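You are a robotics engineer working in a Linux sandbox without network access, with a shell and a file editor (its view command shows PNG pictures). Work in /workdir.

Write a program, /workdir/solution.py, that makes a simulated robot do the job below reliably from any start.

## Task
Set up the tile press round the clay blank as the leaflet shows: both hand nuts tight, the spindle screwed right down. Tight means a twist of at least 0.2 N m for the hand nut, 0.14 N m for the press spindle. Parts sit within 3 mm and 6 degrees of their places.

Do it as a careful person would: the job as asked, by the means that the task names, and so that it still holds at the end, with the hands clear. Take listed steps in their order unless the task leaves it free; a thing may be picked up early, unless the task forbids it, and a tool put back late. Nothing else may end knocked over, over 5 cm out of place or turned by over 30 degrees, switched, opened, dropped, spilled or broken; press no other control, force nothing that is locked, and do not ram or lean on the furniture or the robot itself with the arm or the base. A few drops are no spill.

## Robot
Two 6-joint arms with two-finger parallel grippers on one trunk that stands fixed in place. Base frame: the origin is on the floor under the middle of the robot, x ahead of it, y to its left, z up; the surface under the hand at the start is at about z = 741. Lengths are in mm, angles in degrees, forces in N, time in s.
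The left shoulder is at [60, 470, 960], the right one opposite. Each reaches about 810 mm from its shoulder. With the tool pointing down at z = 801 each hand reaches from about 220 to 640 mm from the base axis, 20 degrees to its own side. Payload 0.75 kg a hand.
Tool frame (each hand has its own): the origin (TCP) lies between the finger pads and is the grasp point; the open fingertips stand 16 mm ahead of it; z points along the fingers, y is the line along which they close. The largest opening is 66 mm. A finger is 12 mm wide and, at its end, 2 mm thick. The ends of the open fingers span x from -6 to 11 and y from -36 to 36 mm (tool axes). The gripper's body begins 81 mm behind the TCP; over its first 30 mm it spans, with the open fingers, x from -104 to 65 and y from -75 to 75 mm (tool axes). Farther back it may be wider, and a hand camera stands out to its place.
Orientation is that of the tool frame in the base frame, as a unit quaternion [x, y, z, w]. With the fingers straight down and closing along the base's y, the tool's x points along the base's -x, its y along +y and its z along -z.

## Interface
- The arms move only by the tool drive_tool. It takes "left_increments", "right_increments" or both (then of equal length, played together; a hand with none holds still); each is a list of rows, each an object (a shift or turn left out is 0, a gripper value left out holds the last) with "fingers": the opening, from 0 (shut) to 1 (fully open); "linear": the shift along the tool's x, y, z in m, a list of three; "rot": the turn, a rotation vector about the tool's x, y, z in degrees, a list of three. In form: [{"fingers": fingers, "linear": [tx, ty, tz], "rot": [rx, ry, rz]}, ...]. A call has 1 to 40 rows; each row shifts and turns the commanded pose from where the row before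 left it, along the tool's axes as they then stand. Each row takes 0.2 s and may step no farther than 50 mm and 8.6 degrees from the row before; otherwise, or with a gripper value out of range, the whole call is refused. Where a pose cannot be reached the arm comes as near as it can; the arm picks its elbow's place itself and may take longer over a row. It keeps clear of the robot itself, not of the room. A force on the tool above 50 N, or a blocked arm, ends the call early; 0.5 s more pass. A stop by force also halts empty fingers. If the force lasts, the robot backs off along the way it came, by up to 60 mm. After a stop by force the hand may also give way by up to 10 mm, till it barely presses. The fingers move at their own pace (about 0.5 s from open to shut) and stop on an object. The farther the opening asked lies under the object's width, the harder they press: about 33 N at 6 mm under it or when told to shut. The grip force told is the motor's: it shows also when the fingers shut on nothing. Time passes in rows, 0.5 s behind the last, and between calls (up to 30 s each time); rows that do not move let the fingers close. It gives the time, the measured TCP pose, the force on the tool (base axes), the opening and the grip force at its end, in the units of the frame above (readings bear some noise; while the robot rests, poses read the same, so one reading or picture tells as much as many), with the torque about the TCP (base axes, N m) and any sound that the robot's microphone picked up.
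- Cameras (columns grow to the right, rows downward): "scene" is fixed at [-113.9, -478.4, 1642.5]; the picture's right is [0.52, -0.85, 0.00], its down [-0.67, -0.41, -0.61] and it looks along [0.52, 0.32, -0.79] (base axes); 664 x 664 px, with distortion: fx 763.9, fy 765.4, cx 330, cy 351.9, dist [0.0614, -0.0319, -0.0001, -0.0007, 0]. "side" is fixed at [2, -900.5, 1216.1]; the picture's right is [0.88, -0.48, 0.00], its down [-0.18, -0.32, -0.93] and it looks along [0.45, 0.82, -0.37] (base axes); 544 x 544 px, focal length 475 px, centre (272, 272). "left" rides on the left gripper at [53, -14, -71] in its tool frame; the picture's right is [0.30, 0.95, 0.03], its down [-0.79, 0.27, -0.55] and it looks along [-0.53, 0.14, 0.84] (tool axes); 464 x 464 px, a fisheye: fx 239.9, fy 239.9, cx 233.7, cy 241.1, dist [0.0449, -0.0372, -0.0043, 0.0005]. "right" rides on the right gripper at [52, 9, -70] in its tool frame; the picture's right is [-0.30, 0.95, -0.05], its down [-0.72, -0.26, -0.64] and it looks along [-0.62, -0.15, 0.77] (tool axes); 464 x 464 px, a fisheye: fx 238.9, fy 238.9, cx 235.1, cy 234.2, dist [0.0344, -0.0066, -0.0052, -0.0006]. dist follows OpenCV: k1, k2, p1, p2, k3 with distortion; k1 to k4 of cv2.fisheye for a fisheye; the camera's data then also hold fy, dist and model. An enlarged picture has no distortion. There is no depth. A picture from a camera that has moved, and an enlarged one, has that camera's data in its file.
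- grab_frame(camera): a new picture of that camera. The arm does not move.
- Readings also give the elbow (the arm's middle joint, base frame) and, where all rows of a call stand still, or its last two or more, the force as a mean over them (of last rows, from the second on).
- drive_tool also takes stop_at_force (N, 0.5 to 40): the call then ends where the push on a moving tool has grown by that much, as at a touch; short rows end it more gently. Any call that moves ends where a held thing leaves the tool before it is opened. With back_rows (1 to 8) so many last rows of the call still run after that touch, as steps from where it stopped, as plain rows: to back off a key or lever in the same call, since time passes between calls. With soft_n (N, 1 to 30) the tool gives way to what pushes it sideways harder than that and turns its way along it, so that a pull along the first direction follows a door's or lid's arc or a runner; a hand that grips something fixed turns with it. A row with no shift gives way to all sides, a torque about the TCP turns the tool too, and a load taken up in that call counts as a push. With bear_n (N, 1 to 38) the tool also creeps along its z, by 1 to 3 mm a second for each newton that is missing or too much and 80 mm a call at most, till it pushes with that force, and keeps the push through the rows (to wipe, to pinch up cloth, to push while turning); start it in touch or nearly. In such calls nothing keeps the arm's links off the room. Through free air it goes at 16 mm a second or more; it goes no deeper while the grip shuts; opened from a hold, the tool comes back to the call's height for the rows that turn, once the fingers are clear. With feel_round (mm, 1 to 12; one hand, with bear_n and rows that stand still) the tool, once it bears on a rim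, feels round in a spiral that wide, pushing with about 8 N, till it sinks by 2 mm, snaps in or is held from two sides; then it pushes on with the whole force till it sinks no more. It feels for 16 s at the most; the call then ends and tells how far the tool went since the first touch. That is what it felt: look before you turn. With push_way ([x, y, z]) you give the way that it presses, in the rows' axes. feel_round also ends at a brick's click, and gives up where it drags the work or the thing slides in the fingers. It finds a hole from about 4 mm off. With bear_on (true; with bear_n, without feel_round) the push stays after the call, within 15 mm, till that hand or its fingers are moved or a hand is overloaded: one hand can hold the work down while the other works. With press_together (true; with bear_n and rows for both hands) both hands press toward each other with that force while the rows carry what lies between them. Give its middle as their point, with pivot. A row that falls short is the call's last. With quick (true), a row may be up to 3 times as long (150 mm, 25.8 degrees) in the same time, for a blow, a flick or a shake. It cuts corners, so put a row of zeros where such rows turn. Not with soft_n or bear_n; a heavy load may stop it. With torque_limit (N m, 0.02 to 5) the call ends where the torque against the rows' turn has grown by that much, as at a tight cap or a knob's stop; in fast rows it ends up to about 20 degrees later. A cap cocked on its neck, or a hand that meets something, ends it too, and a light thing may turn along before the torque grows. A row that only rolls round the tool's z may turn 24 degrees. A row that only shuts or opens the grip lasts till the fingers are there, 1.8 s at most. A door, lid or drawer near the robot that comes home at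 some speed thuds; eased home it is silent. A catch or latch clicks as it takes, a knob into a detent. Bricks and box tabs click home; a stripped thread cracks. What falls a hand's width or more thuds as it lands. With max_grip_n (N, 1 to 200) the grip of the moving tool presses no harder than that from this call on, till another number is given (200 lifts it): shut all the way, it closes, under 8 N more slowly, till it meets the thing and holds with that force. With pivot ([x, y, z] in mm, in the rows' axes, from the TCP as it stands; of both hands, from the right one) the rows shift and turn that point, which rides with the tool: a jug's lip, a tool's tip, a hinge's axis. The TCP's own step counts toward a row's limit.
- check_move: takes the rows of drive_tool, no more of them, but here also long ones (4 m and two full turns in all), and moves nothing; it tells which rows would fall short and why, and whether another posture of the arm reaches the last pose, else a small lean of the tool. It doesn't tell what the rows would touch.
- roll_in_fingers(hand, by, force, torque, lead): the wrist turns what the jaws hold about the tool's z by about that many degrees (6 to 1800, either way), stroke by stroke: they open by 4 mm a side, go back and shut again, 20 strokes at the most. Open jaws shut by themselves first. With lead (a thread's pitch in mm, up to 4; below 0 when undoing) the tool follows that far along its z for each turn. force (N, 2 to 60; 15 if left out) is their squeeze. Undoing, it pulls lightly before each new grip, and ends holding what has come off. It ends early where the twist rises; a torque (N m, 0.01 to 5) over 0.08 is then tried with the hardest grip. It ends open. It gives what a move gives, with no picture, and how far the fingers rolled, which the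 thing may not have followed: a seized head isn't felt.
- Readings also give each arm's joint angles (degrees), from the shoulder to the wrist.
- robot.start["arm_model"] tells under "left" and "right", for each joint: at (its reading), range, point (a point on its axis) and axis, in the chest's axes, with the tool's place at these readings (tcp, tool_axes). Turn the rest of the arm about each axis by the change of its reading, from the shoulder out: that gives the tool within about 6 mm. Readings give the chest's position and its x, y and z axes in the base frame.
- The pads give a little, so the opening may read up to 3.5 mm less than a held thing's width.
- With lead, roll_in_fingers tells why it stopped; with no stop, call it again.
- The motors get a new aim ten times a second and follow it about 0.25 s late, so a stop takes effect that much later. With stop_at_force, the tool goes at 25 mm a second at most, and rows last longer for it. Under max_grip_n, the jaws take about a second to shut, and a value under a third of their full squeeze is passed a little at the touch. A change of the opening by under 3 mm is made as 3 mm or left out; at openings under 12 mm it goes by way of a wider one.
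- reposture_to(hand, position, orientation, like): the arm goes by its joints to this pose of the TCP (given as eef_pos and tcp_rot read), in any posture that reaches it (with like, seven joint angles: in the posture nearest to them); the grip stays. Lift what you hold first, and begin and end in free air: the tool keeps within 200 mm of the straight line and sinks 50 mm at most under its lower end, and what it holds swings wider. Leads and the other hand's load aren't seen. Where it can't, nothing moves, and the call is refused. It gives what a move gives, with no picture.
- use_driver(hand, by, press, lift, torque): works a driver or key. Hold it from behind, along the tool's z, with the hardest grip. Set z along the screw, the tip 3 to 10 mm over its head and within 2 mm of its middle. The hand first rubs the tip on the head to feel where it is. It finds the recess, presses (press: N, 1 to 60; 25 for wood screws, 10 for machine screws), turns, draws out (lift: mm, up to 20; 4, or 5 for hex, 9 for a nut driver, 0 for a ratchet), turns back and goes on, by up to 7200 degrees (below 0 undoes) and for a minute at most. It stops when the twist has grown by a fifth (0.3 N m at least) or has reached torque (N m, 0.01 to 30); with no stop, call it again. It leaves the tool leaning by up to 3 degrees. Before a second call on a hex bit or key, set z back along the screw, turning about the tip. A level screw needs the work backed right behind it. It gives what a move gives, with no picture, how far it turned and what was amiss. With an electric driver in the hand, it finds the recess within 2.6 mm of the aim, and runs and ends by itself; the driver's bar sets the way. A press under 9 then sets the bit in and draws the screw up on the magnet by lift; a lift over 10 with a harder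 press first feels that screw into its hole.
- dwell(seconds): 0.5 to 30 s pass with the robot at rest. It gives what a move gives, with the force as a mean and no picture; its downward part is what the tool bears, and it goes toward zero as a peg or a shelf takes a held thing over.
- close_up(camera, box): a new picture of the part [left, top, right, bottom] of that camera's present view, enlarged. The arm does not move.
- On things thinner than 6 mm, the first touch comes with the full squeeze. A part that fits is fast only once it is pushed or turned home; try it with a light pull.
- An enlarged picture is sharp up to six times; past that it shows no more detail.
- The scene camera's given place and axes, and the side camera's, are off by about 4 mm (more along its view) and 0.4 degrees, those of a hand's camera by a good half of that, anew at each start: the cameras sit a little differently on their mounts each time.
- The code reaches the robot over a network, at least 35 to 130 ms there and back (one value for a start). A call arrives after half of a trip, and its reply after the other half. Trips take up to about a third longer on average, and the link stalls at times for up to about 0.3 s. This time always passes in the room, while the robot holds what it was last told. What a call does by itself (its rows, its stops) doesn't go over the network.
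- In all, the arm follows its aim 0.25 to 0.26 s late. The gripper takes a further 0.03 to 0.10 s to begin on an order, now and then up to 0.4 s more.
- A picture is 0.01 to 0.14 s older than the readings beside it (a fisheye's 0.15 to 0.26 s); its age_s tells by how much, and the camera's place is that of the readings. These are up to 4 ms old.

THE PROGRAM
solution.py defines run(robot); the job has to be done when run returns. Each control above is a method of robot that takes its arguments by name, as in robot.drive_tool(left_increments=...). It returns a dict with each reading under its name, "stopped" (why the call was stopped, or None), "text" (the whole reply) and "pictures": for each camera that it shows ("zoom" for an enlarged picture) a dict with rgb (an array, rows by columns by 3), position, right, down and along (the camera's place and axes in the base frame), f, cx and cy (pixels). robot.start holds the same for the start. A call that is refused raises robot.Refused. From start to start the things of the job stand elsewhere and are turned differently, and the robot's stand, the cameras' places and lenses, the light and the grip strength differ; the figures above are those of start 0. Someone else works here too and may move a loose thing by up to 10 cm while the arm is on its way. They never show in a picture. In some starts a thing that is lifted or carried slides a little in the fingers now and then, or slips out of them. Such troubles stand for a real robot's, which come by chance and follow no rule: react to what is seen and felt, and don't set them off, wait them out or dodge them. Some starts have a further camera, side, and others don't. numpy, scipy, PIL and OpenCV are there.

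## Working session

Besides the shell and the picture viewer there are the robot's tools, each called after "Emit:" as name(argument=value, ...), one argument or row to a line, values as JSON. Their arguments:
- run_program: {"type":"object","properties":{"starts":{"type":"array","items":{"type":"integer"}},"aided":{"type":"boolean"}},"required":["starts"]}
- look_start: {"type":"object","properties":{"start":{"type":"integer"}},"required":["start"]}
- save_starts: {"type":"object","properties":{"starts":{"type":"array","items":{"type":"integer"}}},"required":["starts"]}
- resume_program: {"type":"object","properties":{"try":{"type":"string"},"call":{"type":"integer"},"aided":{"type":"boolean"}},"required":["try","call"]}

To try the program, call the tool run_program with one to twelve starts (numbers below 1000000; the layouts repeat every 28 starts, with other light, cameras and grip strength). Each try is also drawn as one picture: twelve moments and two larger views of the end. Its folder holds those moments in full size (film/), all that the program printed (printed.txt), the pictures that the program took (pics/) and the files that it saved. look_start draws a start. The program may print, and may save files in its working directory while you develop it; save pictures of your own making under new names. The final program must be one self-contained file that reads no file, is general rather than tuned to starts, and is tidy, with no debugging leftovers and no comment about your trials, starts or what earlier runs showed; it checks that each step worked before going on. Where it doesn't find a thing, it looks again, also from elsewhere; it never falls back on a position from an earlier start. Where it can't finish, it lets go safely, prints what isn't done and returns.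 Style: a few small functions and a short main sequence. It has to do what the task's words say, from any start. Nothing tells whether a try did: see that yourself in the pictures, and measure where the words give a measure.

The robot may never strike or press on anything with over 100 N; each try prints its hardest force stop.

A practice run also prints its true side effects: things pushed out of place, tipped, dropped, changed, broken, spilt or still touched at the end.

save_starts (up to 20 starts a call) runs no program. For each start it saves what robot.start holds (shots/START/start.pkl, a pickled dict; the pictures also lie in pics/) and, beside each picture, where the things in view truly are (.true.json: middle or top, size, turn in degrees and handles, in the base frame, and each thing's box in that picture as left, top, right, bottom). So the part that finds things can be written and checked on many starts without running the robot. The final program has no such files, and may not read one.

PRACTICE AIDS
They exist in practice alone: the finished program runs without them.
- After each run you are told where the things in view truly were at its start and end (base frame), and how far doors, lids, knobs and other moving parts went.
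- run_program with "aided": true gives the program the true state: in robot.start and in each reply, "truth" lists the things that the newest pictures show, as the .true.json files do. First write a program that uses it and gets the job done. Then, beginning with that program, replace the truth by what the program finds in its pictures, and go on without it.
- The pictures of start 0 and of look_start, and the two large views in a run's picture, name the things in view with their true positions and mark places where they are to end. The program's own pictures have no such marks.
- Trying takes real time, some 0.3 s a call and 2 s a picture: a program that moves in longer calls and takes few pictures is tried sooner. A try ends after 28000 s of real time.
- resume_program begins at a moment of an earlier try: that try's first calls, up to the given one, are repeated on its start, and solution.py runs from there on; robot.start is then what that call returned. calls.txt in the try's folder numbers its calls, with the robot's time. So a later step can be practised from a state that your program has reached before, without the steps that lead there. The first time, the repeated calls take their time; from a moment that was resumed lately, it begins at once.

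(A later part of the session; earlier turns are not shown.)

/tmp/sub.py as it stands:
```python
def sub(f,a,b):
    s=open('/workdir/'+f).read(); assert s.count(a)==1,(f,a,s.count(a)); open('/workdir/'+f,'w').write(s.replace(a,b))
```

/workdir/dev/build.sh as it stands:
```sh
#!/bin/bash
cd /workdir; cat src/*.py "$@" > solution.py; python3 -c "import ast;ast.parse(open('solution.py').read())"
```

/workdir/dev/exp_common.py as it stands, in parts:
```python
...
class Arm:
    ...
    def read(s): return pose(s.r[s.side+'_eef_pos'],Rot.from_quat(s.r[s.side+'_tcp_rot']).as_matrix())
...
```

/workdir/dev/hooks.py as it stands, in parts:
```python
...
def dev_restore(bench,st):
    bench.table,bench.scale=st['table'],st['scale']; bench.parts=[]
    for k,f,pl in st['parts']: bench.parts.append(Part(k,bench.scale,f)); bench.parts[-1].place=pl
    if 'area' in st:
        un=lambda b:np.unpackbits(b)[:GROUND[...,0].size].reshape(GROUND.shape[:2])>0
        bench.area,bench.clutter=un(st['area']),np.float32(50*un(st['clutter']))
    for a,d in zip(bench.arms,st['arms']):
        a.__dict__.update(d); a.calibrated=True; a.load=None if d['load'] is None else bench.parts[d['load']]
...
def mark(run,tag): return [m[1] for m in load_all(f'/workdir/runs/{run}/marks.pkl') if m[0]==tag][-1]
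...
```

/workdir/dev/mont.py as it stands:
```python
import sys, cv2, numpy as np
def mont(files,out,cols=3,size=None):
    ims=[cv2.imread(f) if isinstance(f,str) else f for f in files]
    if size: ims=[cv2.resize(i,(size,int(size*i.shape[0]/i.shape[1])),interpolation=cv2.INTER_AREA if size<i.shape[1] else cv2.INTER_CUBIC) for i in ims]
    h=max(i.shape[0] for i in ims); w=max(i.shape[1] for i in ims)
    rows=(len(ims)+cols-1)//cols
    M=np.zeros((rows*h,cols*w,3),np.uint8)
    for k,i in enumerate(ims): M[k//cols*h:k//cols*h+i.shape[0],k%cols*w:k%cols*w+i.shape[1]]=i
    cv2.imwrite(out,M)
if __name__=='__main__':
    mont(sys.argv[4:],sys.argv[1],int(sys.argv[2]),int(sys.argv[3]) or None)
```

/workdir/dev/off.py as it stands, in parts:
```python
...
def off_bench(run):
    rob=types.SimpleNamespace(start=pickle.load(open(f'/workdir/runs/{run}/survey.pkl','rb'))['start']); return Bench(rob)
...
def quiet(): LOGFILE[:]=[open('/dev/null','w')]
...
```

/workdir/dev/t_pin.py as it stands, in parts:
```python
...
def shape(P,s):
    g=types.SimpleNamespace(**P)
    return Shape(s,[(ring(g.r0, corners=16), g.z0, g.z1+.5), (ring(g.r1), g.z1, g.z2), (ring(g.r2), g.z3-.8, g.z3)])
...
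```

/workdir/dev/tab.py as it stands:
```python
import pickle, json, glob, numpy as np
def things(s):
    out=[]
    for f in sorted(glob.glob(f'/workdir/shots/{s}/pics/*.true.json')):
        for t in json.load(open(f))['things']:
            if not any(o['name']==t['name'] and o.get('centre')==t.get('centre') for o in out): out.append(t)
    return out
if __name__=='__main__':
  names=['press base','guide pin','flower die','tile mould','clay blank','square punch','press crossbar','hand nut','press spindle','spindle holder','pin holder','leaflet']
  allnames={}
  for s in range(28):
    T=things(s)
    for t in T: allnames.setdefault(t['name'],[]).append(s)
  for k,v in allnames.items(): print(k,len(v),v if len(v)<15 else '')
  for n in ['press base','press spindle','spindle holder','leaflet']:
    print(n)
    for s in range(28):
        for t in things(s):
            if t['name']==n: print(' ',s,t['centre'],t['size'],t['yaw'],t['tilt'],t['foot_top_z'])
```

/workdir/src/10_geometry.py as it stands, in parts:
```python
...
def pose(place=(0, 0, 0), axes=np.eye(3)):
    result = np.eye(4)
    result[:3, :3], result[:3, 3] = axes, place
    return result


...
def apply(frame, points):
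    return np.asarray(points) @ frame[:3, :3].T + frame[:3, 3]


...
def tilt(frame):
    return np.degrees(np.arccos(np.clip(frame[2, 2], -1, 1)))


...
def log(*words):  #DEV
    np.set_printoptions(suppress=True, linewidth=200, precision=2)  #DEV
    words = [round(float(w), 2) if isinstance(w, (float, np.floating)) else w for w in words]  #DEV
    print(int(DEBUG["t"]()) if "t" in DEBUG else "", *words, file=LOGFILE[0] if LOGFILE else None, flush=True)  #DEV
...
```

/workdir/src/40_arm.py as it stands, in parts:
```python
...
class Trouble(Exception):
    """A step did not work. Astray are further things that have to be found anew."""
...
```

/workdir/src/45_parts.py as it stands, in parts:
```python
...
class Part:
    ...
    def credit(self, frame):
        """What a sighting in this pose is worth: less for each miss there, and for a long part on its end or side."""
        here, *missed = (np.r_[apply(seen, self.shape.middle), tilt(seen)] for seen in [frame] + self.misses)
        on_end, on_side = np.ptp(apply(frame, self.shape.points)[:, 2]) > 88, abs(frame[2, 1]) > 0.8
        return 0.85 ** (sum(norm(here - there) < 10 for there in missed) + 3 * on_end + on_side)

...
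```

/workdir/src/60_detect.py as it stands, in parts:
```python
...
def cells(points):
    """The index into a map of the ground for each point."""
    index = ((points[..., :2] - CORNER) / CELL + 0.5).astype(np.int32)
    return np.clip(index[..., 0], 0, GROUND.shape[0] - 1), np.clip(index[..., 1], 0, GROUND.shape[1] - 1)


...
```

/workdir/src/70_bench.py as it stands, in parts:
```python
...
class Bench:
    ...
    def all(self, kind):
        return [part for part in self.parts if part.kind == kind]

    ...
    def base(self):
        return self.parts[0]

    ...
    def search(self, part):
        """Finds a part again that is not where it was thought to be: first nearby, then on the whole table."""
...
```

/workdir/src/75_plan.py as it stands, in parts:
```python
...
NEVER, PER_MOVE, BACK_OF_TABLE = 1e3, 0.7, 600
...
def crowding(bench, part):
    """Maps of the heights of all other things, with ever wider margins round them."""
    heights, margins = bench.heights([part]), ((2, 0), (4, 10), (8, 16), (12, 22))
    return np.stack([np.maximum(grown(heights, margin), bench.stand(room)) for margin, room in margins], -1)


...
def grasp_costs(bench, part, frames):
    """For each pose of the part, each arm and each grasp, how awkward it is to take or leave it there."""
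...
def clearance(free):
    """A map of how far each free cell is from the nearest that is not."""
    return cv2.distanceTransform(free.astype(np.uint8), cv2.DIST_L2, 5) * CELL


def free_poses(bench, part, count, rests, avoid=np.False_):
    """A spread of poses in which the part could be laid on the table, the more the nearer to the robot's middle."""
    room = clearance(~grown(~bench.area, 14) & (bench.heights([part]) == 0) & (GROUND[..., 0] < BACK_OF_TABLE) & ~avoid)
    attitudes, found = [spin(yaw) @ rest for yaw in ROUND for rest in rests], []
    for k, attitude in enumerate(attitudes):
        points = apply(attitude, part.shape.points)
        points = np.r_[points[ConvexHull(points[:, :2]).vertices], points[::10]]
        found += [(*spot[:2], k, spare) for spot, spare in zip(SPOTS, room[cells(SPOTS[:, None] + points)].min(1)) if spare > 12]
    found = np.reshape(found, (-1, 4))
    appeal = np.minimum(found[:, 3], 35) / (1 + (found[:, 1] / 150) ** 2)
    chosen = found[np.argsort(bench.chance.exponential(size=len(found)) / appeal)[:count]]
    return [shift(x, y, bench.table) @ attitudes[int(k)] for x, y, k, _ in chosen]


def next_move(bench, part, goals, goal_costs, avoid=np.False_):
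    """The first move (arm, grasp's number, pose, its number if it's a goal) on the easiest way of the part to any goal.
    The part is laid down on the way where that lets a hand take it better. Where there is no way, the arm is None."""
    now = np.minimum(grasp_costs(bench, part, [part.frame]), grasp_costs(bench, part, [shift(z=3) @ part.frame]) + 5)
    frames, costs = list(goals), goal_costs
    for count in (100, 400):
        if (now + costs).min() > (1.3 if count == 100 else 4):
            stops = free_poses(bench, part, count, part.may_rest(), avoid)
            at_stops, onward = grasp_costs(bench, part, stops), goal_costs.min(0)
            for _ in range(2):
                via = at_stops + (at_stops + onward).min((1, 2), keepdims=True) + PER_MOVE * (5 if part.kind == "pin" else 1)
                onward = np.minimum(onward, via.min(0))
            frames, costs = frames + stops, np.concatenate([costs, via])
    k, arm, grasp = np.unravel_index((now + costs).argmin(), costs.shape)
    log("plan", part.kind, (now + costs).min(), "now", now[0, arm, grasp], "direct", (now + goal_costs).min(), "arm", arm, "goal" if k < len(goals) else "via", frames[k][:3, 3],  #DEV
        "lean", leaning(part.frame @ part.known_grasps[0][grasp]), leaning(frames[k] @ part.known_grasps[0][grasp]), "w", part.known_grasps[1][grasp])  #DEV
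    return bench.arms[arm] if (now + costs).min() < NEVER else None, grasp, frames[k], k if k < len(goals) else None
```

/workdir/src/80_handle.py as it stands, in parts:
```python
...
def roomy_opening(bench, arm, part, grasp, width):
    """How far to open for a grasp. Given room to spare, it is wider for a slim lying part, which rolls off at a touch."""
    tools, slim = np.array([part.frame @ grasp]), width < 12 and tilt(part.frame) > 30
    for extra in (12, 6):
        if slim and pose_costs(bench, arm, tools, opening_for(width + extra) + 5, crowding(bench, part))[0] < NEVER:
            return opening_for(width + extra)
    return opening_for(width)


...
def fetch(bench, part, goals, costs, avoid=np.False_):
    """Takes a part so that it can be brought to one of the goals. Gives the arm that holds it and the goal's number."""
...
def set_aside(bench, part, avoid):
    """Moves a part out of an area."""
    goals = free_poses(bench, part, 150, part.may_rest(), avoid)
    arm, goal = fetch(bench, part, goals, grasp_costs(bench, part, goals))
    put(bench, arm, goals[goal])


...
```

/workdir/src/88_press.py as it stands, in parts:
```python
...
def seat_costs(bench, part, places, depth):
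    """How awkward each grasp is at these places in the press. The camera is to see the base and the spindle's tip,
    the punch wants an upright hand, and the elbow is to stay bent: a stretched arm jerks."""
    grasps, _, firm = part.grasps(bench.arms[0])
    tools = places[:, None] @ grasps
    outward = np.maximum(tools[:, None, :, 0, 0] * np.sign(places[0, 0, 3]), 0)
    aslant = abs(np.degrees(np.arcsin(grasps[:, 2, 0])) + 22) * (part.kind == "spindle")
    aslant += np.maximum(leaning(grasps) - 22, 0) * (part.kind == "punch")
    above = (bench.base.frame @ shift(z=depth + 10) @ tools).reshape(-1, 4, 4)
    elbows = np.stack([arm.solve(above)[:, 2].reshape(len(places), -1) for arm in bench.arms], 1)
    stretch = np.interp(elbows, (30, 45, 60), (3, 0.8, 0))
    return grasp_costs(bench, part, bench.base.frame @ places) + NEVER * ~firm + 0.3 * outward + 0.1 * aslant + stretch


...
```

```bash
cd /workdir; cat dev/off.py; cat dev/hooks.py; ls runs 2>/dev/null | tail -3; ls
```

```text
import sys,glob,pickle,time,types,os
sys.path.insert(0,'/workdir/dev')
from mont import mont
from tab import things
for f in sorted(glob.glob('/workdir/src/*.py')): exec(compile(open(f).read(),f,'exec'))
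np.set_printoptions(suppress=True,precision=2,linewidth=200)
SV=[1,4,5,7,9,14,18,26]
def load_survey(s,path=None):
    d=pickle.load(open(path or f'/workdir/runs/010_start{s}/survey.pkl','rb'))
    rob=types.SimpleNamespace(start=d['start']); arms={k:Arm(rob,k) for k in('left','right')}; views=[]
    for r in d['views']:
        a=arms[r['side']]; v=View(a,r['pic']); v.joints,v.opening=r['joints'],r['opening']; v.frame=a.tool(v.joints)@a.mount; views.append(v)
    return list(arms.values()),views,d['start']
def draw(view,members,frame,img=None,col=(0,255,0),k=2,blockers=()):
    if img is None: img=cv2.resize(view.rgb[...,::-1],None,fx=k,fy=k,interpolation=cv2.INTER_CUBIC)
    for sh,loc in members:
        _,px,_,_=view.outline(sh,frame@loc,blockers)
        for p in px: cv2.circle(img,tuple(int(v) for v in ((p+.5)*k-.5)*16),14,col,-1,cv2.LINE_AA,4)
    return img
def calibrated(s,path=None):
    arms,views,st=load_survey(s,path); c=f'/tmp/cal_{(path or str(s)).replace("/","_")}.pkl'
    wide=[v for v in views if v.fisheye is not None]
    if not os.path.exists(c):
        for a in arms: calibrate_camera([v for v in views if v.arm is a and v.fisheye is None][0])
        for v in wide: v.frame=v.arm.tool(v.joints)@v.arm.mount
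        tz=calibrate_arms(arms,wide); pickle.dump(([(a.trim,a.bracket) for a in arms],tz,np.median(abs(DEBUG['miss']))),open(c,'wb'))
    cal,tz,DEBUG['med']=pickle.load(open(c,'rb'))
    for a,(t,b) in zip(arms,cal): a.trim,a.bracket=t,b
    for v in wide: v.frame=v.arm.tool(v.joints)@v.arm.mount
    return arms,wide,st,tz
ALLSV=sorted(glob.glob('/workdir/runs/*/survey.pkl'))
def startof(p): return int(p.split('start')[1].split('/')[0])
exec(open('/workdir/dev/hooks.py').read())
def show_trace(run,t0,t1):
    T=load_all(f'/workdir/runs/{run}/trace.pkl'); f=lambda v:' '.join(f'{x:5.2f}' for x in v)
    for a,b in zip(T,T[1:]):
        if t0<=b['t']<=t1: print(f"{b['t']:.0f}",[w for w in b['who'] if w not in('follow','line')][-1][:6].ljust(6),b['rows'],'dcmd',f((b['cmd']-a['cmd'])[:5]),'| lag',f((b['read']-b['cmd'])[:5]),'| dtip',' '.join(f'{x:4.1f}' for x in b['tip']-a['tip']))
def off_bench(run):
    rob=types.SimpleNamespace(start=pickle.load(open(f'/workdir/runs/{run}/survey.pkl','rb'))['start']); return Bench(rob)
def snap_view(bench,rec):
    dev_restore(bench,rec['state']); r=rec['view']; a=bench.arms[r['side']=='right']
    v=View(a,dict(r['pic'],rgb=cv2.imdecode(r['pic']['rgb'],1))); v.joints,v.opening,v.frame=r['joints'],r['opening'],r['frame']; return v
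def snaps(run): return load_all(f'/workdir/runs/{run}/snaps.pkl')
def quiet(): LOGFILE[:]=[open('/dev/null','w')]
def search_case(run,k):
    r=load_all(f'/workdir/runs/{run}/searches.pkl')[k]; b=off_bench(run); dev_restore(b,r['state']); views=[]
    for q in r['views']:
        v=View(b.arms[q['side']=='right'],q['pic']); v.joints,v.opening,v.frame=q['joints'],q['opening'],q['frame']; views.append(v)
    return b,b.parts[r['part']],views,r['truth']
def survey_views(run):
    b=off_bench(run); dev_restore(b,mark(run,'survey')); views=[]
    for r in pickle.load(open(f'/workdir/runs/{run}/survey.pkl','rb'))['views']:
        a=b.arms[r['side']=='right']; v=View(a,r['pic']); v.joints,v.opening=r['joints'],r['opening']; v.frame=a.tool(v.joints)@a.mount; views.append(v)
    return b,views

import pickle, traceback, time, os
def dev_begin(bench):
    robot=bench.robot
    LOGFILE.append(open('log.txt','w')); DEBUG['t']=lambda:max(a.reply['t'] for a in bench.arms); n=[0]; saved=[]
    def rec(v): return dict(side=v.arm.side,joints=v.joints,opening=v.opening,frame=v.frame,pic=dict(rgb=v.rgb,f=v.focal[0],fy=v.focal[1],cx=v.centre[0],cy=v.centre[1],model=None if v.fisheye is None else 'fisheye',dist=v.fisheye))
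    def tour(views):
        saved.extend(rec(v) for v in views); pickle.dump(dict(start=robot.start,views=saved,brackets=[a.bracket for a in bench.arms]),open('survey.pkl','wb'))
    def snap_(tag,view,*groups):
        img=view.rgb[...,::-1].copy()
        for (members,frame,blockers),col in zip(groups,((0,255,0),(255,0,255))):
            for k,(sh,loc) in enumerate(members):
                b=list(blockers)+[s for j,(s2,l2) in enumerate(members) if j!=k for s in placed(s2.solids,frame@l2)]
                for p in view.outline(sh,frame@loc,b)[1]: cv2.circle(img,tuple(int(v) for v in p*16),10,col,-1,cv2.LINE_AA,4)
        n[0]+=1; cv2.putText(img,f"{n[0]} {tag} t{int(DEBUG['t']())}",(4,16),0,.55,(0,255,255),1)
        cv2.imwrite(f's{n[0]:03d}.jpg',img,[cv2.IMWRITE_JPEG_QUALITY,88]); log('   snap',n[0])
        r=rec(view); r['pic']['rgb']=cv2.imencode('.jpg',view.rgb,[cv2.IMWRITE_JPEG_QUALITY,97])[1]
        with open('snaps.pkl','ab') as f: pickle.dump(dict(n=n[0],tag=tag,view=r,state=dev_state(bench)),f)
    def trace(a,rows):
        with open('trace.pkl','ab') as f: pickle.dump(dict(t=a.reply['t'],side=a.side,cmd=a.joints(a.aim),read=a.joints(),angles=a.value('joint angles'),force=a.value('ft_force'),rows=len(rows),who=[fr.name for fr in traceback.extract_stack()[-6:-2]],tip=apply(a.tool(),TIP[:3,3])),f)
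    def searched(b,part,views):
        with open('searches.pkl','ab') as f: pickle.dump(dict(part=b.parts.index(part),state=dev_state(b)|dict(area=np.packbits(b.area),clutter=np.packbits(b.clutter>0)),views=[rec(v) for v in views],truth=robot.grab_frame(camera=views[0].arm.side).get('truth') if DEBUG.get('search_truth') else None),f)
    DEBUG.update(searched=searched,tour=tour,snap=snap_,trace=trace)
def dev_state(bench):
    return dict(t=DEBUG['t'](),table=bench.table,scale=bench.scale,parts=[(p.kind,p.frame,p.place) for p in bench.parts],arms=[{k:getattr(a,k) for k in('trim','bracket','ways','aim','hold')}|{'load':bench.parts.index(a.load) if a.load else None} for a in bench.arms])
def dev_mark(bench,tag):
    log('MARK',tag)
    with open('marks.pkl','ab') as f: pickle.dump((tag,dev_state(bench)|dict(area=np.packbits(bench.area),clutter=np.packbits(bench.clutter>0))),f)
def dev_restore(bench,st):
    bench.table,bench.scale=st['table'],st['scale']; bench.parts=[]
    for k,f,pl in st['parts']: bench.parts.append(Part(k,bench.scale,f)); bench.parts[-1].place=pl
    if 'area' in st:
        un=lambda b:np.unpackbits(b)[:GROUND[...,0].size].reshape(GROUND.shape[:2])>0
        bench.area,bench.clutter=un(st['area']),np.float32(50*un(st['clutter']))
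    for a,d in zip(bench.arms,st['arms']):
        a.__dict__.update(d); a.calibrated=True; a.load=None if d['load'] is None else bench.parts[d['load']]
def dev_truth(bench,arm,*names):
    if 'truth' not in bench.robot.start or not DEBUG.get('aided',1): return
    r=bench.robot.grab_frame(camera=arm.side)
    for t in r.get('truth',[]):
        if any(n in t['name'] and 'holder' not in t['name'] for n in names): log('   TRUTH',t['name'],t['centre'],t.get('yaw'),t.get('tilt'),t.get('foot_top_z'),{k:v for k,v in t.items() if k not in('name','centre','yaw','tilt','foot_top_z','size','box')})
def load_all(path):
    out=[]
    with open(path,'rb') as f:
        try:
            while True: out.append(pickle.load(f))
        except EOFError: return out
def dev_resume(robot,survey,*states):
    now=robot.start; robot.start=pickle.load(open(f'/workdir/runs/{survey}/survey.pkl','rb'))['start']
    bench=Bench(robot); dev_begin(bench); pickle.dump(dict(start=robot.start,views=[]),open('survey.pkl','wb'))
    for a in bench.arms: a.reply=now
    for st in states: dev_restore(bench,st)
    return bench
def said(arm): return ' / '.join(l for l in arm.reply['text'].split('\n') if not l.startswith(('left_','right_','chest','t:')) and 'joints allow' not in l).replace('; the commanded pose is now the measured one','').replace('since the first touch','').replace('it sank and bears again, or is held from two sides','SANK').replace('stopped in row','row')
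DEBUG['said']=said; DEBUG['truth']=dev_truth
def mark(run,tag): return [m[1] for m in load_all(f'/workdir/runs/{run}/marks.pkl') if m[0]==tag][-1]
DEBUG['mark']=dev_mark; DEBUG['begin']=dev_begin
052_start202
052_start203
052_start204
dev
old
pics
runs
shots
solution.py
src
start0
```

```bash
cd /workdir; cat > /tmp/tt.py <<'E'
exec(open('/workdir/dev/off.py').read()); quiet()
from collections import Counter
C=Counter(); seen=set()
for f in sorted(glob.glob('runs/*/marks.pkl')):
    run=f.split('/')[1]; s=run.split('start')[1]
    if s in seen: continue
    try: st=mark(run,'survey')
    except Exception: continue
    seen.add(s)
    for k,fr,pl in st['parts']: C[k,int(round(tilt(fr)/10)*10)]+=1
print(len(seen),sorted(C.items()))
E
python /tmp/tt.py; grep -h "plan .*via" runs/04[4-9]*/log.txt runs/052*/log.txt | awk '{print $3}' | sort | uniq -c;  grep -h "plan spindle.*via" runs/04[4-9]*/log.txt runs/052*/log.txt | cut -c1-150 | head -50
```

```text
130 [(('base', 0), 130), (('clay', 0), 130), (('crossbar', 0), 130), (('die', 0), 130), (('mould', 0), 130), (('nut', 0), 260), (('pin', 0), 260), (('pin holder', 0), 130), (('punch', 0), 129), (('punch', 120), 1), (('spindle', 70), 130), (('spindle holder', 0), 99), (('spindle holder', 90), 31)]
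     17 clay
      2 crossbar
     22 die
     21 mould
     17 nut
     11 punch
     37 spindle
1076 plan spindle 2.48 now 0.43 direct 4.21 arm 1 via [458.94 -20.9  748.13] lean 28.89 28.88 w 44.66
1498 plan spindle 10.91 now 7.57 direct 1000.31 arm 1 via [ 380.   -216.59  734.93] lean 43.22 43.21 w 10.65
1554 plan spindle 13.63 now 10.31 direct 1000.31 arm 1 via [ 370.53 -185.34  734.93] lean 44.21 44.22 w 10.65
1698 plan spindle 15.3 now 8.12 direct 1000.31 arm 1 via [ 465.87 -124.13  734.93] lean 42.63 42.57 w 46.49
1781 plan spindle 2.06 now 0.0 direct 1000.31 arm 1 via [ 441.69 -138.29  734.93] lean 1.74 2.0 w 46.49
954 plan spindle 3.19 now 1.07 direct 1000.31 arm 1 via [ 383.2  -331.53  747.23] lean 7.03 7.0 w 10.6
1000 plan spindle 3.19 now 0.86 direct 1000.31 arm 1 via [320.   -98.59 747.23] lean 26.57 26.53 w 10.6
1109 plan spindle 1.81 now 0.0 direct 9.19 arm 1 via [ 470.   -278.01  741.67] lean 1.64 2.0 w 47.0
1045 plan spindle 1.81 now 0.0 direct 1000.31 arm 1 via [280.31 -96.15 746.21] lean 2.01 2.0 w 47.55
1101 plan spindle 2.02 now 0.0 direct 1000.31 arm 1 via [ 389.19 -124.29  741.08] lean 1.87 2.0 w 45.11
798 plan spindle 2.24 now 0.43 direct 2.86 arm 1 via [ 425.   -158.23  738.19] lean 3.22 3.0 w 46.72
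712 plan spindle 1.84 now 0.0 direct 1.93 arm 1 via [290.   -80.79 750.9 ] lean 1.75 2.0 w 45.48
798 plan spindle 2.03 now 0.04 direct 5.88 arm 1 via [280.44   9.31 754.93] lean 11.9 12.0 w 46.96
925 plan spindle 2.6 now 0.48 direct 5.11 arm 1 via [489.01 -84.11 749.24] lean 29.95 29.96 w 44.75
1049 plan spindle 2.54 now 0.49 direct 5.43 arm 1 via [475.21 -60.   749.24] lean 28.88 28.88 w 44.75
1402 plan spindle 11.99 now 8.72 direct 1000.31 arm 1 via [ 370.54 -155.31  733.99] lean 45.64 45.64 w 10.64
879 plan spindle 2.41 now 0.3 direct 5.65 arm 1 via [ 389.71 -113.75  738.47] lean 3.08 3.0 w 10.93
929 plan spindle 2.41 now 0.3 direct 5.66 arm 1 via [ 404.71 -113.75  738.47] lean 1.89 2.0 w 10.93
1029 plan spindle 2.28 now 0.07 direct 1000.31 arm 1 via [520.8   -5.41 742.44] lean 14.52 14.55 w 47.09
1019 plan spindle 1.82 now 0.0 direct 1000.31 arm 1 via [ 295.27 -111.3   745.3 ] lean 1.92 2.0 w 47.75
1070 plan spindle 1.99 now 0.06 direct 1000.31 arm 1 via [442.54 -63.79 745.3 ] lean 14.55 14.55 w 47.75
1053 plan spindle 1.89 now 0.01 direct 1000.31 arm 1 via [335.   -65.43 740.19] lean 6.86 7.0 w 45.02
876 plan spindle 3.57 now 0.96 direct 9.07 arm 1 via [ 259.22 -132.23  737.14] lean 30.29 30.3 w 10.35
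976 plan spindle 3.88 now 0.82 direct 1000.31 arm 1 via [ 335.   -246.44  748.  ] lean 30.82 30.8 w 10.61
1026 plan spindle 1.87 now 0.01 direct 2.53 arm 1 via [335.   -23.56 748.  ] lean 6.9 7.0 w 46.31
888 plan spindle 4.19 now 1.98 direct 9.32 arm 1 via [ 434.56 -189.31  737.74] lean 18.85 18.97 w 10.76
811 plan spindle 2.11 now 0.0 direct 2.18 arm 1 via [ 455.68 -137.71  733.45] lean 1.88 2.0 w 45.02
1026 plan spindle 1.89 now 0.04 direct 1000.31 arm 1 via [ 385.54 -234.69  746.32] lean 12.01 12.0 w 46.45
1308 plan spindle 2.42 now 0.37 direct 1000.31 arm 1 via [420.05 -85.05 751.75] lean 16.1 16.11 w 45.02
842 plan spindle 2.01 now 0.07 direct 1000.31 arm 1 via [335.   -96.52 753.5 ] lean 16.18 16.11 w 46.4
1063 plan spindle 1.95 now 0.04 direct 2.41 arm 0 via [339.18 274.18 753.5 ] lean 0.0 18.0 w 46.4
1215 plan spindle 2.38 now 0.38 direct 1000.31 arm 1 via [305.    35.4  745.55] lean 12.05 12.0 w 44.98
791 plan spindle 1.91 now 0.01 direct 1000.31 arm 1 via [395.   -95.57 748.99] lean 6.93 7.0 w 45.2
745 plan spindle 2.74 now 0.66 direct 1000.31 arm 0 via [515.   277.76 750.49] lean 30.85 30.8 w 47.32
1010 plan spindle 2.14 now 0.02 direct 5.54 arm 1 via [475.83 -15.   734.08] lean 8.09 8.0 w 45.53
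1226 plan spindle 2.03 now 0.04 direct 1000.31 arm 1 via [370.49 -80.48 733.08] lean 11.87 12.0 w 46.68
1014 plan spindle 2.04 now 0.0 direct 1000.31 arm 1 via [458.85 -84.07 743.4 ] lean 3.05 3.0 w 44.53
```

```bash
cd /workdir; cat dev/lg.sh; grep -n "plan spindle\|TROUBLE\|shove\|gripped\|MARK step 9" runs/052_start201/log.txt | tail -22 | cut -c1-170; echo; grep -n "plan nut\|TROUBLE\|locate nut" runs/052_start197/log.txt | cut -c1-170 | head -30
```

```text
#!/bin/bash
# lg.sh run [t0 t1]
awk -v a=${2:-0} -v b=${3:-99999} '($1+0>=a && $1+0<=b) || $1 !~ /^[0-9]+$/' /workdir/runs/$1/log.txt | grep -v "   lower" | cut -c1-170 | awk '/ snap /{printf "  [s%s]\n",$3;next}{print}' | sed ':a;N;$!ba;s/\n  \[s/  [s/g' | tr -s ' '
31:130 gripped 53.0 53.98 33.0
68:219 gripped 6.4 7.71 33.0
96:262 gripped 6.2 7.71 32.4
128:304 gripped 53.0 53.98 33.0
156:342 gripped 53.4 53.98 32.8
186:386 gripped 41.2 41.45 4.5
214:427 gripped 19.9 21.2 32.8
246:468 gripped 30.6 30.84 33.2
275:511 gripped 25.7 26.7 32.4
373:695 gripped 25.7 26.7 32.7
464:879 MARK step 9 spindle
465:879 plan spindle 13.61 now 7.57 direct 13.61 arm 0 goal [483.97 145.49 812.97] lean 44.43 34.99 w 46.26
475:910 gripped 44.7 46.26 32.9
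548:1062 TROUBLE the spindle does not go in
556:1092 plan spindle 1.11 now 0.64 direct 1.11 arm 0 goal [483.71 146.12 813.89] lean 48.17 24.64 w 46.26
566:1120 gripped 44.7 46.26 33.7

238:417 plan nut 0.87 now 0.63 direct 0.87 arm 0 goal [464.37 181.56 858.83] lean 30.0 29.78 w 26.09
239:423 locate nut 0.76 [ 1.44 -0.78 -1.27  0.01  0.    2.38]
243:427 locate nut 0.7 [-0.08  0.24 -0.02  0.    0.    0.09]
248:433 locate nut 0.7 [-0.29  0.02  0.72  0.01 -0.   -0.69]
316:551 plan nut 0.43 now 0.37 direct 0.43 arm 0 goal [378.15 292.13 859.09] lean 15.0 14.81 w 26.09
317:561 locate nut 0.7 [ -0.06   0.19  -0.9    0.     0.02 -10.12]
319:561 TROUBLE the left arm cannot reach [335. -90. 802.]
322:584 plan nut 0.44 now 0.38 direct 0.44 arm 0 goal [378.15 292.13 859.09] lean 15.0 14.81 w 26.09
323:605 locate nut 0.71 [ -0.58   0.49  -0.56   0.     0.03 -13.42]
325:605 TROUBLE the left arm cannot reach [334. -89. 794.]
328:629 plan nut 0.45 now 0.39 direct 0.45 arm 0 goal [378.15 292.13 859.09] lean 14.99 14.9 w 26.09
329:649 locate nut 0.82 [ 0.08 -0.26 -1.34 -0.02  0.01  0.93]
334:654 locate nut 0.82 [-0.05  0.2   0.76 -0.01  0.01 -0.58]
337:657 locate nut 0.74 [-0.28  0.08  0.48  0.02  0.01 -0.11]
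```

```bash
cd /workdir; cat src/40_arm.py
```

```text
# ---------------------------------------------------------------- arms

UPPER_ARM, FOREARM, HAND = np.array([59.55, 0, 300]), 300.0, 199.7
LOW_STOP = np.array([-175, -104, 22, -175, 8, -175]) + 2.0
HIGH_STOP = np.array([175, 70, 155, 175, 126, 175]) - 2.0
DOWN = spin(180, Y)
TIP = shift(4.4, 0, 16.3)
WIDE_OPEN = 66.0
FINGER = np.r_[box((-0.4, 9.2), (0, 1.8), [16.4]), box((-19.6, 19.6), (5.4, 22), [-38])]
JAW = [FINGER, box((-24, 25), (6, 23), (-38, -81))]
JAWS = {side: [hull(piece * [1, side, 1]) for piece in JAW] for side in (1, -1)}
PALM = [np.r_[box((-19, 19), (-75, 75), (-81, -105)), box((-33, 33), (-75, 75), (-92, -100))],
        box((-35, 28), (-30, 30), (-100, -225)), box((-108, -35), (-26, 26), (-96, -145))]


def forward(joints):
    """The tool's pose, from the shoulder."""
    upper = turn(Z * joints[0]) @ turn(Y * joints[1])
    lower = upper @ turn(Y * joints[2])
    axes = lower @ turn(Z * joints[3]) @ turn(Y * joints[4]) @ turn(Z * joints[5])
    return pose(upper @ UPPER_ARM + lower[:, 2] * FOREARM + axes[:, 2] * HAND, axes)


def backward(frames):
    """The joint angles for tool poses given from the shoulder, whatever their stops."""
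    wrist, upper = frames[..., :3, 3] - frames[..., :3, 2] * HAND, norm(UPPER_ARM)
    span = np.clip(norm(wrist, axis=-1), 10, upper + FOREARM - 1e-3)
    crank, waist = np.arctan2(UPPER_ARM[0], UPPER_ARM[2]), np.arctan2(wrist[..., 1], wrist[..., 0])
    lift = np.arccos(unit(wrist)[..., 2]) - np.arccos((upper ** 2 + span ** 2 - FOREARM ** 2) / (2 * upper * span))
    bend = np.arccos((span ** 2 - upper ** 2 - FOREARM ** 2) / (2 * upper * FOREARM))
    axes = Rotation.from_euler("YZ", -np.stack([lift + bend, waist], -1)).as_matrix() @ frames[..., :3, :3]
    return np.degrees(np.stack([waist, lift - crank, bend + crank, np.arctan2(axes[..., 1, 2], axes[..., 0, 2]),
                                np.arccos(np.clip(axes[..., 2, 2], -1, 1)),
                                np.arctan2(axes[..., 2, 1], -axes[..., 2, 0])], -1))


def rows_between(start, goal):
    """Rows of drive_tool that lead from one commanded pose to another."""
    step = gap(goal, start)
    count = int(max(norm(step[:3]) / 48, norm(step[3:]) / 8.4)) + 1
    frames = [between(start, goal, k / count) for k in range(count + 1)]
    moves = [inv(a) @ b for a, b in zip(frames, frames[1:])]
    return [{"linear": (move[:3, 3] / 1000).tolist(), "rot": turn_vector(move).tolist()} for move in moves]


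def straight(start, goal, pace):
    """The poses on a straight way at so many mm a row."""
    count = int(max(norm(gap(goal, start)[:3]) / pace, norm(gap(goal, start)[3:]) / 6)) + 1
    return [between(start, goal, k / count) for k in range(1, count + 1)]


def drag(joints, ways):
    """By how much friction makes each joint's reading differ from its command, given the way it last went."""
    reach = norm(forward(joints)[:2, 3])
    return np.where(ways > 0, [-0.12, -0.4, -0.2, -0.1, -0.15, -0.12], [0.12, 0.0025 * reach, 0.3, 0.1, 0.15, 0.12])


class Trouble(Exception):
    """A step did not work. Astray are further things that have to be found anew."""

    def __init__(self, why, *astray):
        super().__init__(why)
        self.astray = astray


class Stopped(Trouble):
    """The robot ended a move early."""


class Lost(Exception):
    """The job cannot go on."""


class Arm:
    """One arm. Poses are true ones: the readings, corrected by trim (joints, shoulder's place, camera's turn)."""

    def __init__(self, robot, side):
        self.robot, self.side, self.reply, self.rested = robot, side, robot.start, False
        self.sign = 1 if side == "left" else -1
        self.shoulder = np.add(robot.start["chest position"], robot.start["arm_model"][side]["point"][1])
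        self.lens = robot.start["pictures"][side]
        self.aim = self.reading()
        self.bracket = inv(self.aim) @ camera_pose(self.lens)
        self.trim, self.ways = np.zeros(12), np.ones(6)
        self.calibrated, self.load, self.hold, self.barred = False, None, None, []

    @property
    def mount(self):
        """The camera's pose in the tool's frame."""
        return pose(axes=turn(self.trim[9:])) @ self.bracket

    def value(self, name):
        return np.array(self.reply[f"{self.side}_{name}"])

    def reading(self):
        return pose(self.value("eef_pos"), Rotation.from_quat(self.value("tcp_rot")).as_matrix())

    def joints(self, read=None):
        return backward(pose(-self.shoulder) @ (self.reading() if read is None else read))

    def tool(self, joints=None):
        joints = self.joints() if joints is None else joints
        return pose(self.shoulder + self.trim[6:9]) @ forward(joints + self.trim[:6])

    def solve(self, frames):
        """The joint readings at which the tool has these poses."""
        return backward(pose(-self.shoulder - self.trim[6:9]) @ frames) - self.trim[:6]

    def leeway(self, frames):
        """How many degrees the joints stay off their stops at these poses."""
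        joints = self.solve(frames)
        return np.minimum(joints + np.minimum(self.trim[:6], 0) - LOW_STOP, HIGH_STOP - joints).min(-1)

    def hand(self, opening):
        """The corners of the hand's convex pieces, in the tool's frame."""
        jaws = [(piece + Y * opening / 2) * [1, side, 1] for piece in JAW for side in (1, -1)]
        return jaws + PALM + [apply(self.mount, box((-9, 9), (-9, 9), (-17, -1)))]

    def hand_points(self, opening):
        return np.vstack([skin(piece, 6 if k < 2 else 11) for k, piece in enumerate(self.hand(opening))])

    def send(self, rows, aim, **options):
        """Plays rows that end at the commanded pose aim."""
        self.rested = False
        for first in range(0, len(rows), 40):
            self.reply = self.robot.drive_tool(**{f"{self.side}_increments": rows[first:first + 40]}, **options)
            if self.reply["stopped"]:
                self.aim = self.reading()
                raise Stopped(f"the {self.side} arm was stopped: {self.reply['stopped']}")
        self.aim = aim
        DEBUG.get("trace", lambda *a: None)(self, rows)  #DEV

    def follow(self, frames, **options):
        """Goes through these poses, commanding each joint ahead by its lag."""
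        rows, aim, joints = [], self.aim, self.joints()
        for frame in frames:
            before, joints = joints, self.solve(self.within_reach(frame))
            self.ways = np.where(abs(joints - before) > 0.05, np.sign(joints - before), self.ways)
            ahead = self.command(joints)
            rows, aim = rows + rows_between(aim, ahead), ahead
        self.send(rows, aim, **options)

    def command(self, joints):
        return pose(self.shoulder) @ forward(joints - drag(joints, self.ways))

    def within_reach(self, frame):
        """The pose, drawn towards the shoulder as far as the arm's length needs."""
        inward = unit((self.shoulder - apply(frame, -Z * HAND)) * [1, 1, 0])
        for step in range(0, 100, 2):
            if self.leeway(pose(inward * step) @ frame) > min(self.leeway(self.tool()), 0) - 1.5:
                return pose(inward * step) @ frame
        raise Trouble(f"the {self.side} arm cannot reach {frame[:3, 3].round()}")

    def route(self, start, goal):
        """The poses on a way by the joints, one for each row."""
        ends = self.solve(start), self.solve(goal)
        frames = [self.tool(joints) for joints in np.linspace(*ends, 13)]
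        rows = 12 * max(max(norm(gap(b, a)[:3]) / 36, norm(gap(b, a)[3:]) / 7.5) for a, b in zip(frames, frames[1:]))
        return [self.tool(joints) for joints in np.linspace(*ends, int(rows) + 2)]

    def go(self, frames, trust=1.0):
        """A move through free air, from which the arm learns how far it comes to rest off its command."""
        self.follow(frames)
        self.aim = between(self.aim, self.command(self.joints()), trust)

    def line(self, goal, pace=15.0, **options):
        self.follow(straight(self.tool(), goal, pace), **options)

    def rise(self, height, pace=8.0):
        self.go(straight(self.tool(), shift(z=height) @ self.tool(), pace))

    def descent(self, goal, height):
        """A way straight down to a pose from at least this height: shorter moves stick and jump."""
        top = shift(z=max(height, self.tool()[2, 3] - goal[2, 3] - 6)) @ goal
        return straight(self.tool(), top, 10) + straight(top, goal, 4.5)

    def lower(self, goal, tolerance):
        """Comes down to a pose through free air, and does so again while the fingertips land too far off."""
        for count in range(10):
            self.go(self.descent(goal, 12), max(0.7 * 0.7 ** count, 0.35))
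            miss = norm(gap(goal @ TIP, self.tool() @ TIP)[:3] * [1, 1, 0.5])
            log("   lower", gap(goal @ TIP, self.tool() @ TIP))  #DEV
            if miss < tolerance + 0.12 * count or miss > 7 and (count > 0 or self.value("ft_force")[2] > 12):
                break
        if miss > 7:
            self.barred.append(goal)
            raise Trouble(f"the {self.side} arm does not get to {goal[:3, 3].round()}")

    def bear(self, force, seconds=0.2, sway=0.0, **options):
        """Presses straight down with this force, while it sways about the upright by so many degrees either way."""
        down, angles = -self.tool()[2, :3], sway * np.sin(np.linspace(0, 2 * np.pi, round(seconds * 5) + 1))
        rows = [{"rot": (step * down).tolist()} for step in np.diff(angles)]
        with suppress(Stopped):
            self.send(rows, self.aim, bear_n=force, push_way=down.tolist(), **options)
        self.aim = self.reading()

    def roll(self, angle, pace=22.5, **options):
        """Turns the hand about its own axis, clockwise as seen from the wrist. Tells whether it went all the way."""
        count = int(np.ceil(abs(angle) / pace))
        with suppress(Stopped):
            self.send([{"rot": [0, 0, float(angle) / count]} for _ in range(count)], self.aim @ spin(angle), **options)
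            return True
        return False

    def grip(self, opening, force=200):
        self.send([{"fingers": min(1.0, float(opening) / WIDE_OPEN)}], self.aim, max_grip_n=force)
        return float(self.value("opening"))

    def look(self, points=None):
        """A picture from the hand's camera: the whole of it, or the part round these points."""
        if not self.rested:
            self.reply, self.rested = self.robot.dwell(seconds=0.5), True
        if points is None:
            return View(self, self.robot.grab_frame(camera=self.side)["pictures"][self.side])
        wide = View(self, self.lens)
        pixels = np.clip(wide.project(points), 0, wide.size)
        half = int(np.clip(np.ptp(pixels, axis=0).max() / 2 + 1, wide.size / 11, wide.size / 2))
        x, y = (int(c) for c in np.clip((pixels.min(0) + pixels.max(0)) / 2, half, wide.size - half))
        reply = self.robot.close_up(camera=self.side, box=[x - half, y - half, x + half, y + half])
        return View(self, reply["pictures"]["zoom"])

    def rest_pose(self):
        return self.tool(np.array([10.0 * self.sign, -30, 120, 0, 90, 0]))
```

```bash
cd /workdir; python - <<'E'
exec(open('dev/sub.py').read())
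sub('src/40_arm.py','''        raise Trouble(f"the {self.side} arm cannot reach''','''        self.barred.append(frame)
        raise Trouble(f"the {self.side} arm cannot reach''')
sub('src/88_press.py','''    stretch = np.interp(elbows, (30, 45, 60), (3, 0.8, 0))
    return grasp_costs(bench, part, bench.base.frame @ places) + NEVER * ~firm + 0.3 * outward + 0.1 * aslant + stretch''',
'''    strains = np.interp(elbows, (30, 45, 60), (3, 0.8, 0)) + np.interp(aslant, (0, 35, 90), (0, 3.5, 22))
    return grasp_costs(bench, part, bench.base.frame @ places) + NEVER * ~firm + 0.3 * outward + strains''')
sub('src/75_plan.py','''def free_poses(bench''','''def brink_costs(bench, places):
    """What it costs to lay a part down at these places: one that slips near the table's edge may fall over it."""
    return np.interp(clearance(bench.area)[cells(places)], (60, 160), (1.2, 0))


def spot_costs(bench, part, frames):
    """As grasp_costs, for poses on the table."""
    return grasp_costs(bench, part, frames) + brink_costs(bench, np.array(frames)[:, None, None, :3, 3])


def free_poses(bench''')
sub('src/75_plan.py','''(1 + (found[:, 1] / 150) ** 2)''','''(1 + (found[:, 1] / 150) ** 2) / (1 + 2 * brink_costs(bench, found))''')
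sub('src/75_plan.py','''at_stops, onward = grasp_costs(bench, part, stops)''','''at_stops, onward = spot_costs(bench, part, stops)''')
sub('src/80_handle.py','''fetch(bench, part, goals, grasp_costs(bench, part, goals))''','''fetch(bench, part, goals, spot_costs(bench, part, goals))''')
sub('src/80_handle.py','''crowding(bench, part))
        if costs.min(initial=NEVER)''','''crowding(bench, part))
        costs += brink_costs(bench, tools[:, :3, 3])
        if costs.min(initial=NEVER)''')
sub('src/45_parts.py','''        """What a sighting in this pose is worth: less for each miss there, and for a long part on its end or side."""''','''        """What a sighting in this pose is worth: less for each miss there, and for a part on its end or narrow side."""''')
sub('src/45_parts.py','''        on_end, on_side = np.ptp(apply(frame, self.shape.points)[:, 2]) > 88, abs(frame[2, 1]) > 0.8
''','''        on_end = np.ptp(apply(frame, self.shape.points)[:, 2]) > 88
        on_side = abs(frame[2, 1]) > 0.8 or (self.kind == "clay" and tilt(frame) > 45)
''')
E
cat > /tmp/tp.py <<'E'
exec(open('/workdir/dev/off.py').read()); quiet()
import re
real=brink_costs
for f in sorted(glob.glob('runs/04[4-9]*/log.txt')+glob.glob('runs/052*/log.txt'))[int(sys.argv[1])::2]:
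    run=f.split('/')[1]
    if not re.search('plan spindle.*via',open(f).read()): continue
    try: st=mark(run,'step 9 spindle')
    except Exception: continue
    out=[]
    for brink_costs in (lambda b,p:0*p[...,0], real):
        b=off_bench(run); dev_restore(b,st); part=b.all('spindle')[0]
        places=pose(b.scale*(Z*84.6))@np.array(part.twins); depth=b.scale*(115-84.6)
        got=[]; log=lambda *a:got.append(a)
        arm,g,fr,goal=next_move(b,part,b.base.frame@places,seat_costs(b,part,places,depth))
        out+=[f'{got[-1][2]:5.2f}',str(fr[:2,3].round()),str(goal),f'edge {clearance(b.area)[cells(fr[:3,3])]:.0f} |']
    print(run,*out,flush=True)
E
(timeout 550 python /tmp/tp.py 0 > /tmp/p0 & timeout 550 python /tmp/tp.py 1 > /tmp/p1; wait); cat /tmp/p0 /tmp/p1
```

```text
044_start152  2.52 [490. -30.] None edge 198 |  2.52 [490. -30.] None edge 198 |
044_start156  1.81 [ 472. -333.] None edge 140 |  2.30 [ 472. -333.] None edge 140 |
044_start158  2.00 [459.  -9.] None edge 210 |  2.00 [459.  -9.] None edge 210 |
044_start160  1.84 [290. -81.] None edge 54 |  1.93 [389. 136.] 20 edge 162 |
048_start180  2.55 [490. -30.] None edge 198 |  2.55 [490. -30.] None edge 198 |
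048_start182  2.48 [257. -71.] None edge 60 |  2.52 [ 488. -146.] None edge 284 |
048_start184  1.84 [ 369. -304.] None edge 58 |  2.10 [ 536. -115.] None edge 212 |
048_start186  1.98 [ 344. -109.] None edge 94 |  2.15 [434. -49.] None edge 184 |
049_start183  3.19 [ 350. -174.] None edge 88 |  4.17 [ 374. -280.] None edge 120 |
049_start194  2.50 [459.   9.] None edge 156 |  2.58 [520.  15.] None edge 216 |
052_start196  2.79 [362.  46.] None edge 130 |  3.02 [519. -39.] None edge 290 |
052_start198  2.92 [301. -47.] None edge 48 |  3.14 [491. 395.] None edge 220 |
052_start203  1.90 [ 310. -125.] None edge 68 |  1.96 [ 442. -108.] None edge 201 |
044_start153 14.94 [ 389. -185.] None edge 78 | 15.30 [ 475. -186.] None edge 164 |
044_start155  3.10 [320. -39.] None edge 50 |  4.44 [482. -13.] None edge 211 |
044_start157  1.81 [295. -96.] None edge 60 |  2.03 [476. -55.] None edge 224 |
044_start159  2.24 [400. -84.] None edge 187 |  2.24 [400. -84.] None edge 187 |
048_start179  2.20 [ 353. -257.] None edge 54 |  2.45 [562. -78.] None edge 224 |
048_start181 1000.31 [506. 238.] 0 edge 220 | 1000.31 [506. 238.] 0 edge 220 |
048_start185  1.89 [ 320. -143.] None edge 84 |  1.95 [ 458. -109.] None edge 171 |
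048_start200  3.41 [ 271. -186.] None edge 54 |  3.58 [ 398. -119.] None edge 158 |
049_start187  4.19 [ 450. -204.] None edge 150 |  4.24 [ 465. -144.] None edge 209 |
049_start191  2.18 [400.  97.] 1 edge 238 |  2.18 [400.  97.] 1 edge 238 |
049_start193  1.89 [ 341. -250.] None edge 86 |  1.89 [ 434. -205.] None edge 176 |
052_start195  2.05 [472. -63.] None edge 136 |  2.13 [505. -24.] None edge 176 |
052_start197  1.91 [395. -96.] None edge 124 |  2.20 [476. -15.] None edge 212 |
052_start199  2.44 [450.  70.] None edge 216 |  2.44 [450.  70.] None edge 216 |
052_start204  2.17 [485. -33.] None edge 214 |  2.17 [485. -33.] None edge 214 |
```

```bash
cd /workdir; dev/final.sh; cp solution.py old/final_053.py; dev/build.sh dev/hooks.py; wc -l solution.py; df -h /workdir | tail -1
```

```text
1931 lines; longest 132
leftovers []
unused set()
undefined set()
long calibrate_arms 26
unused in visible {'blockers', 'eye'}
2046 solution.py
/dev/vda        252G   18G   64G  23% /
```

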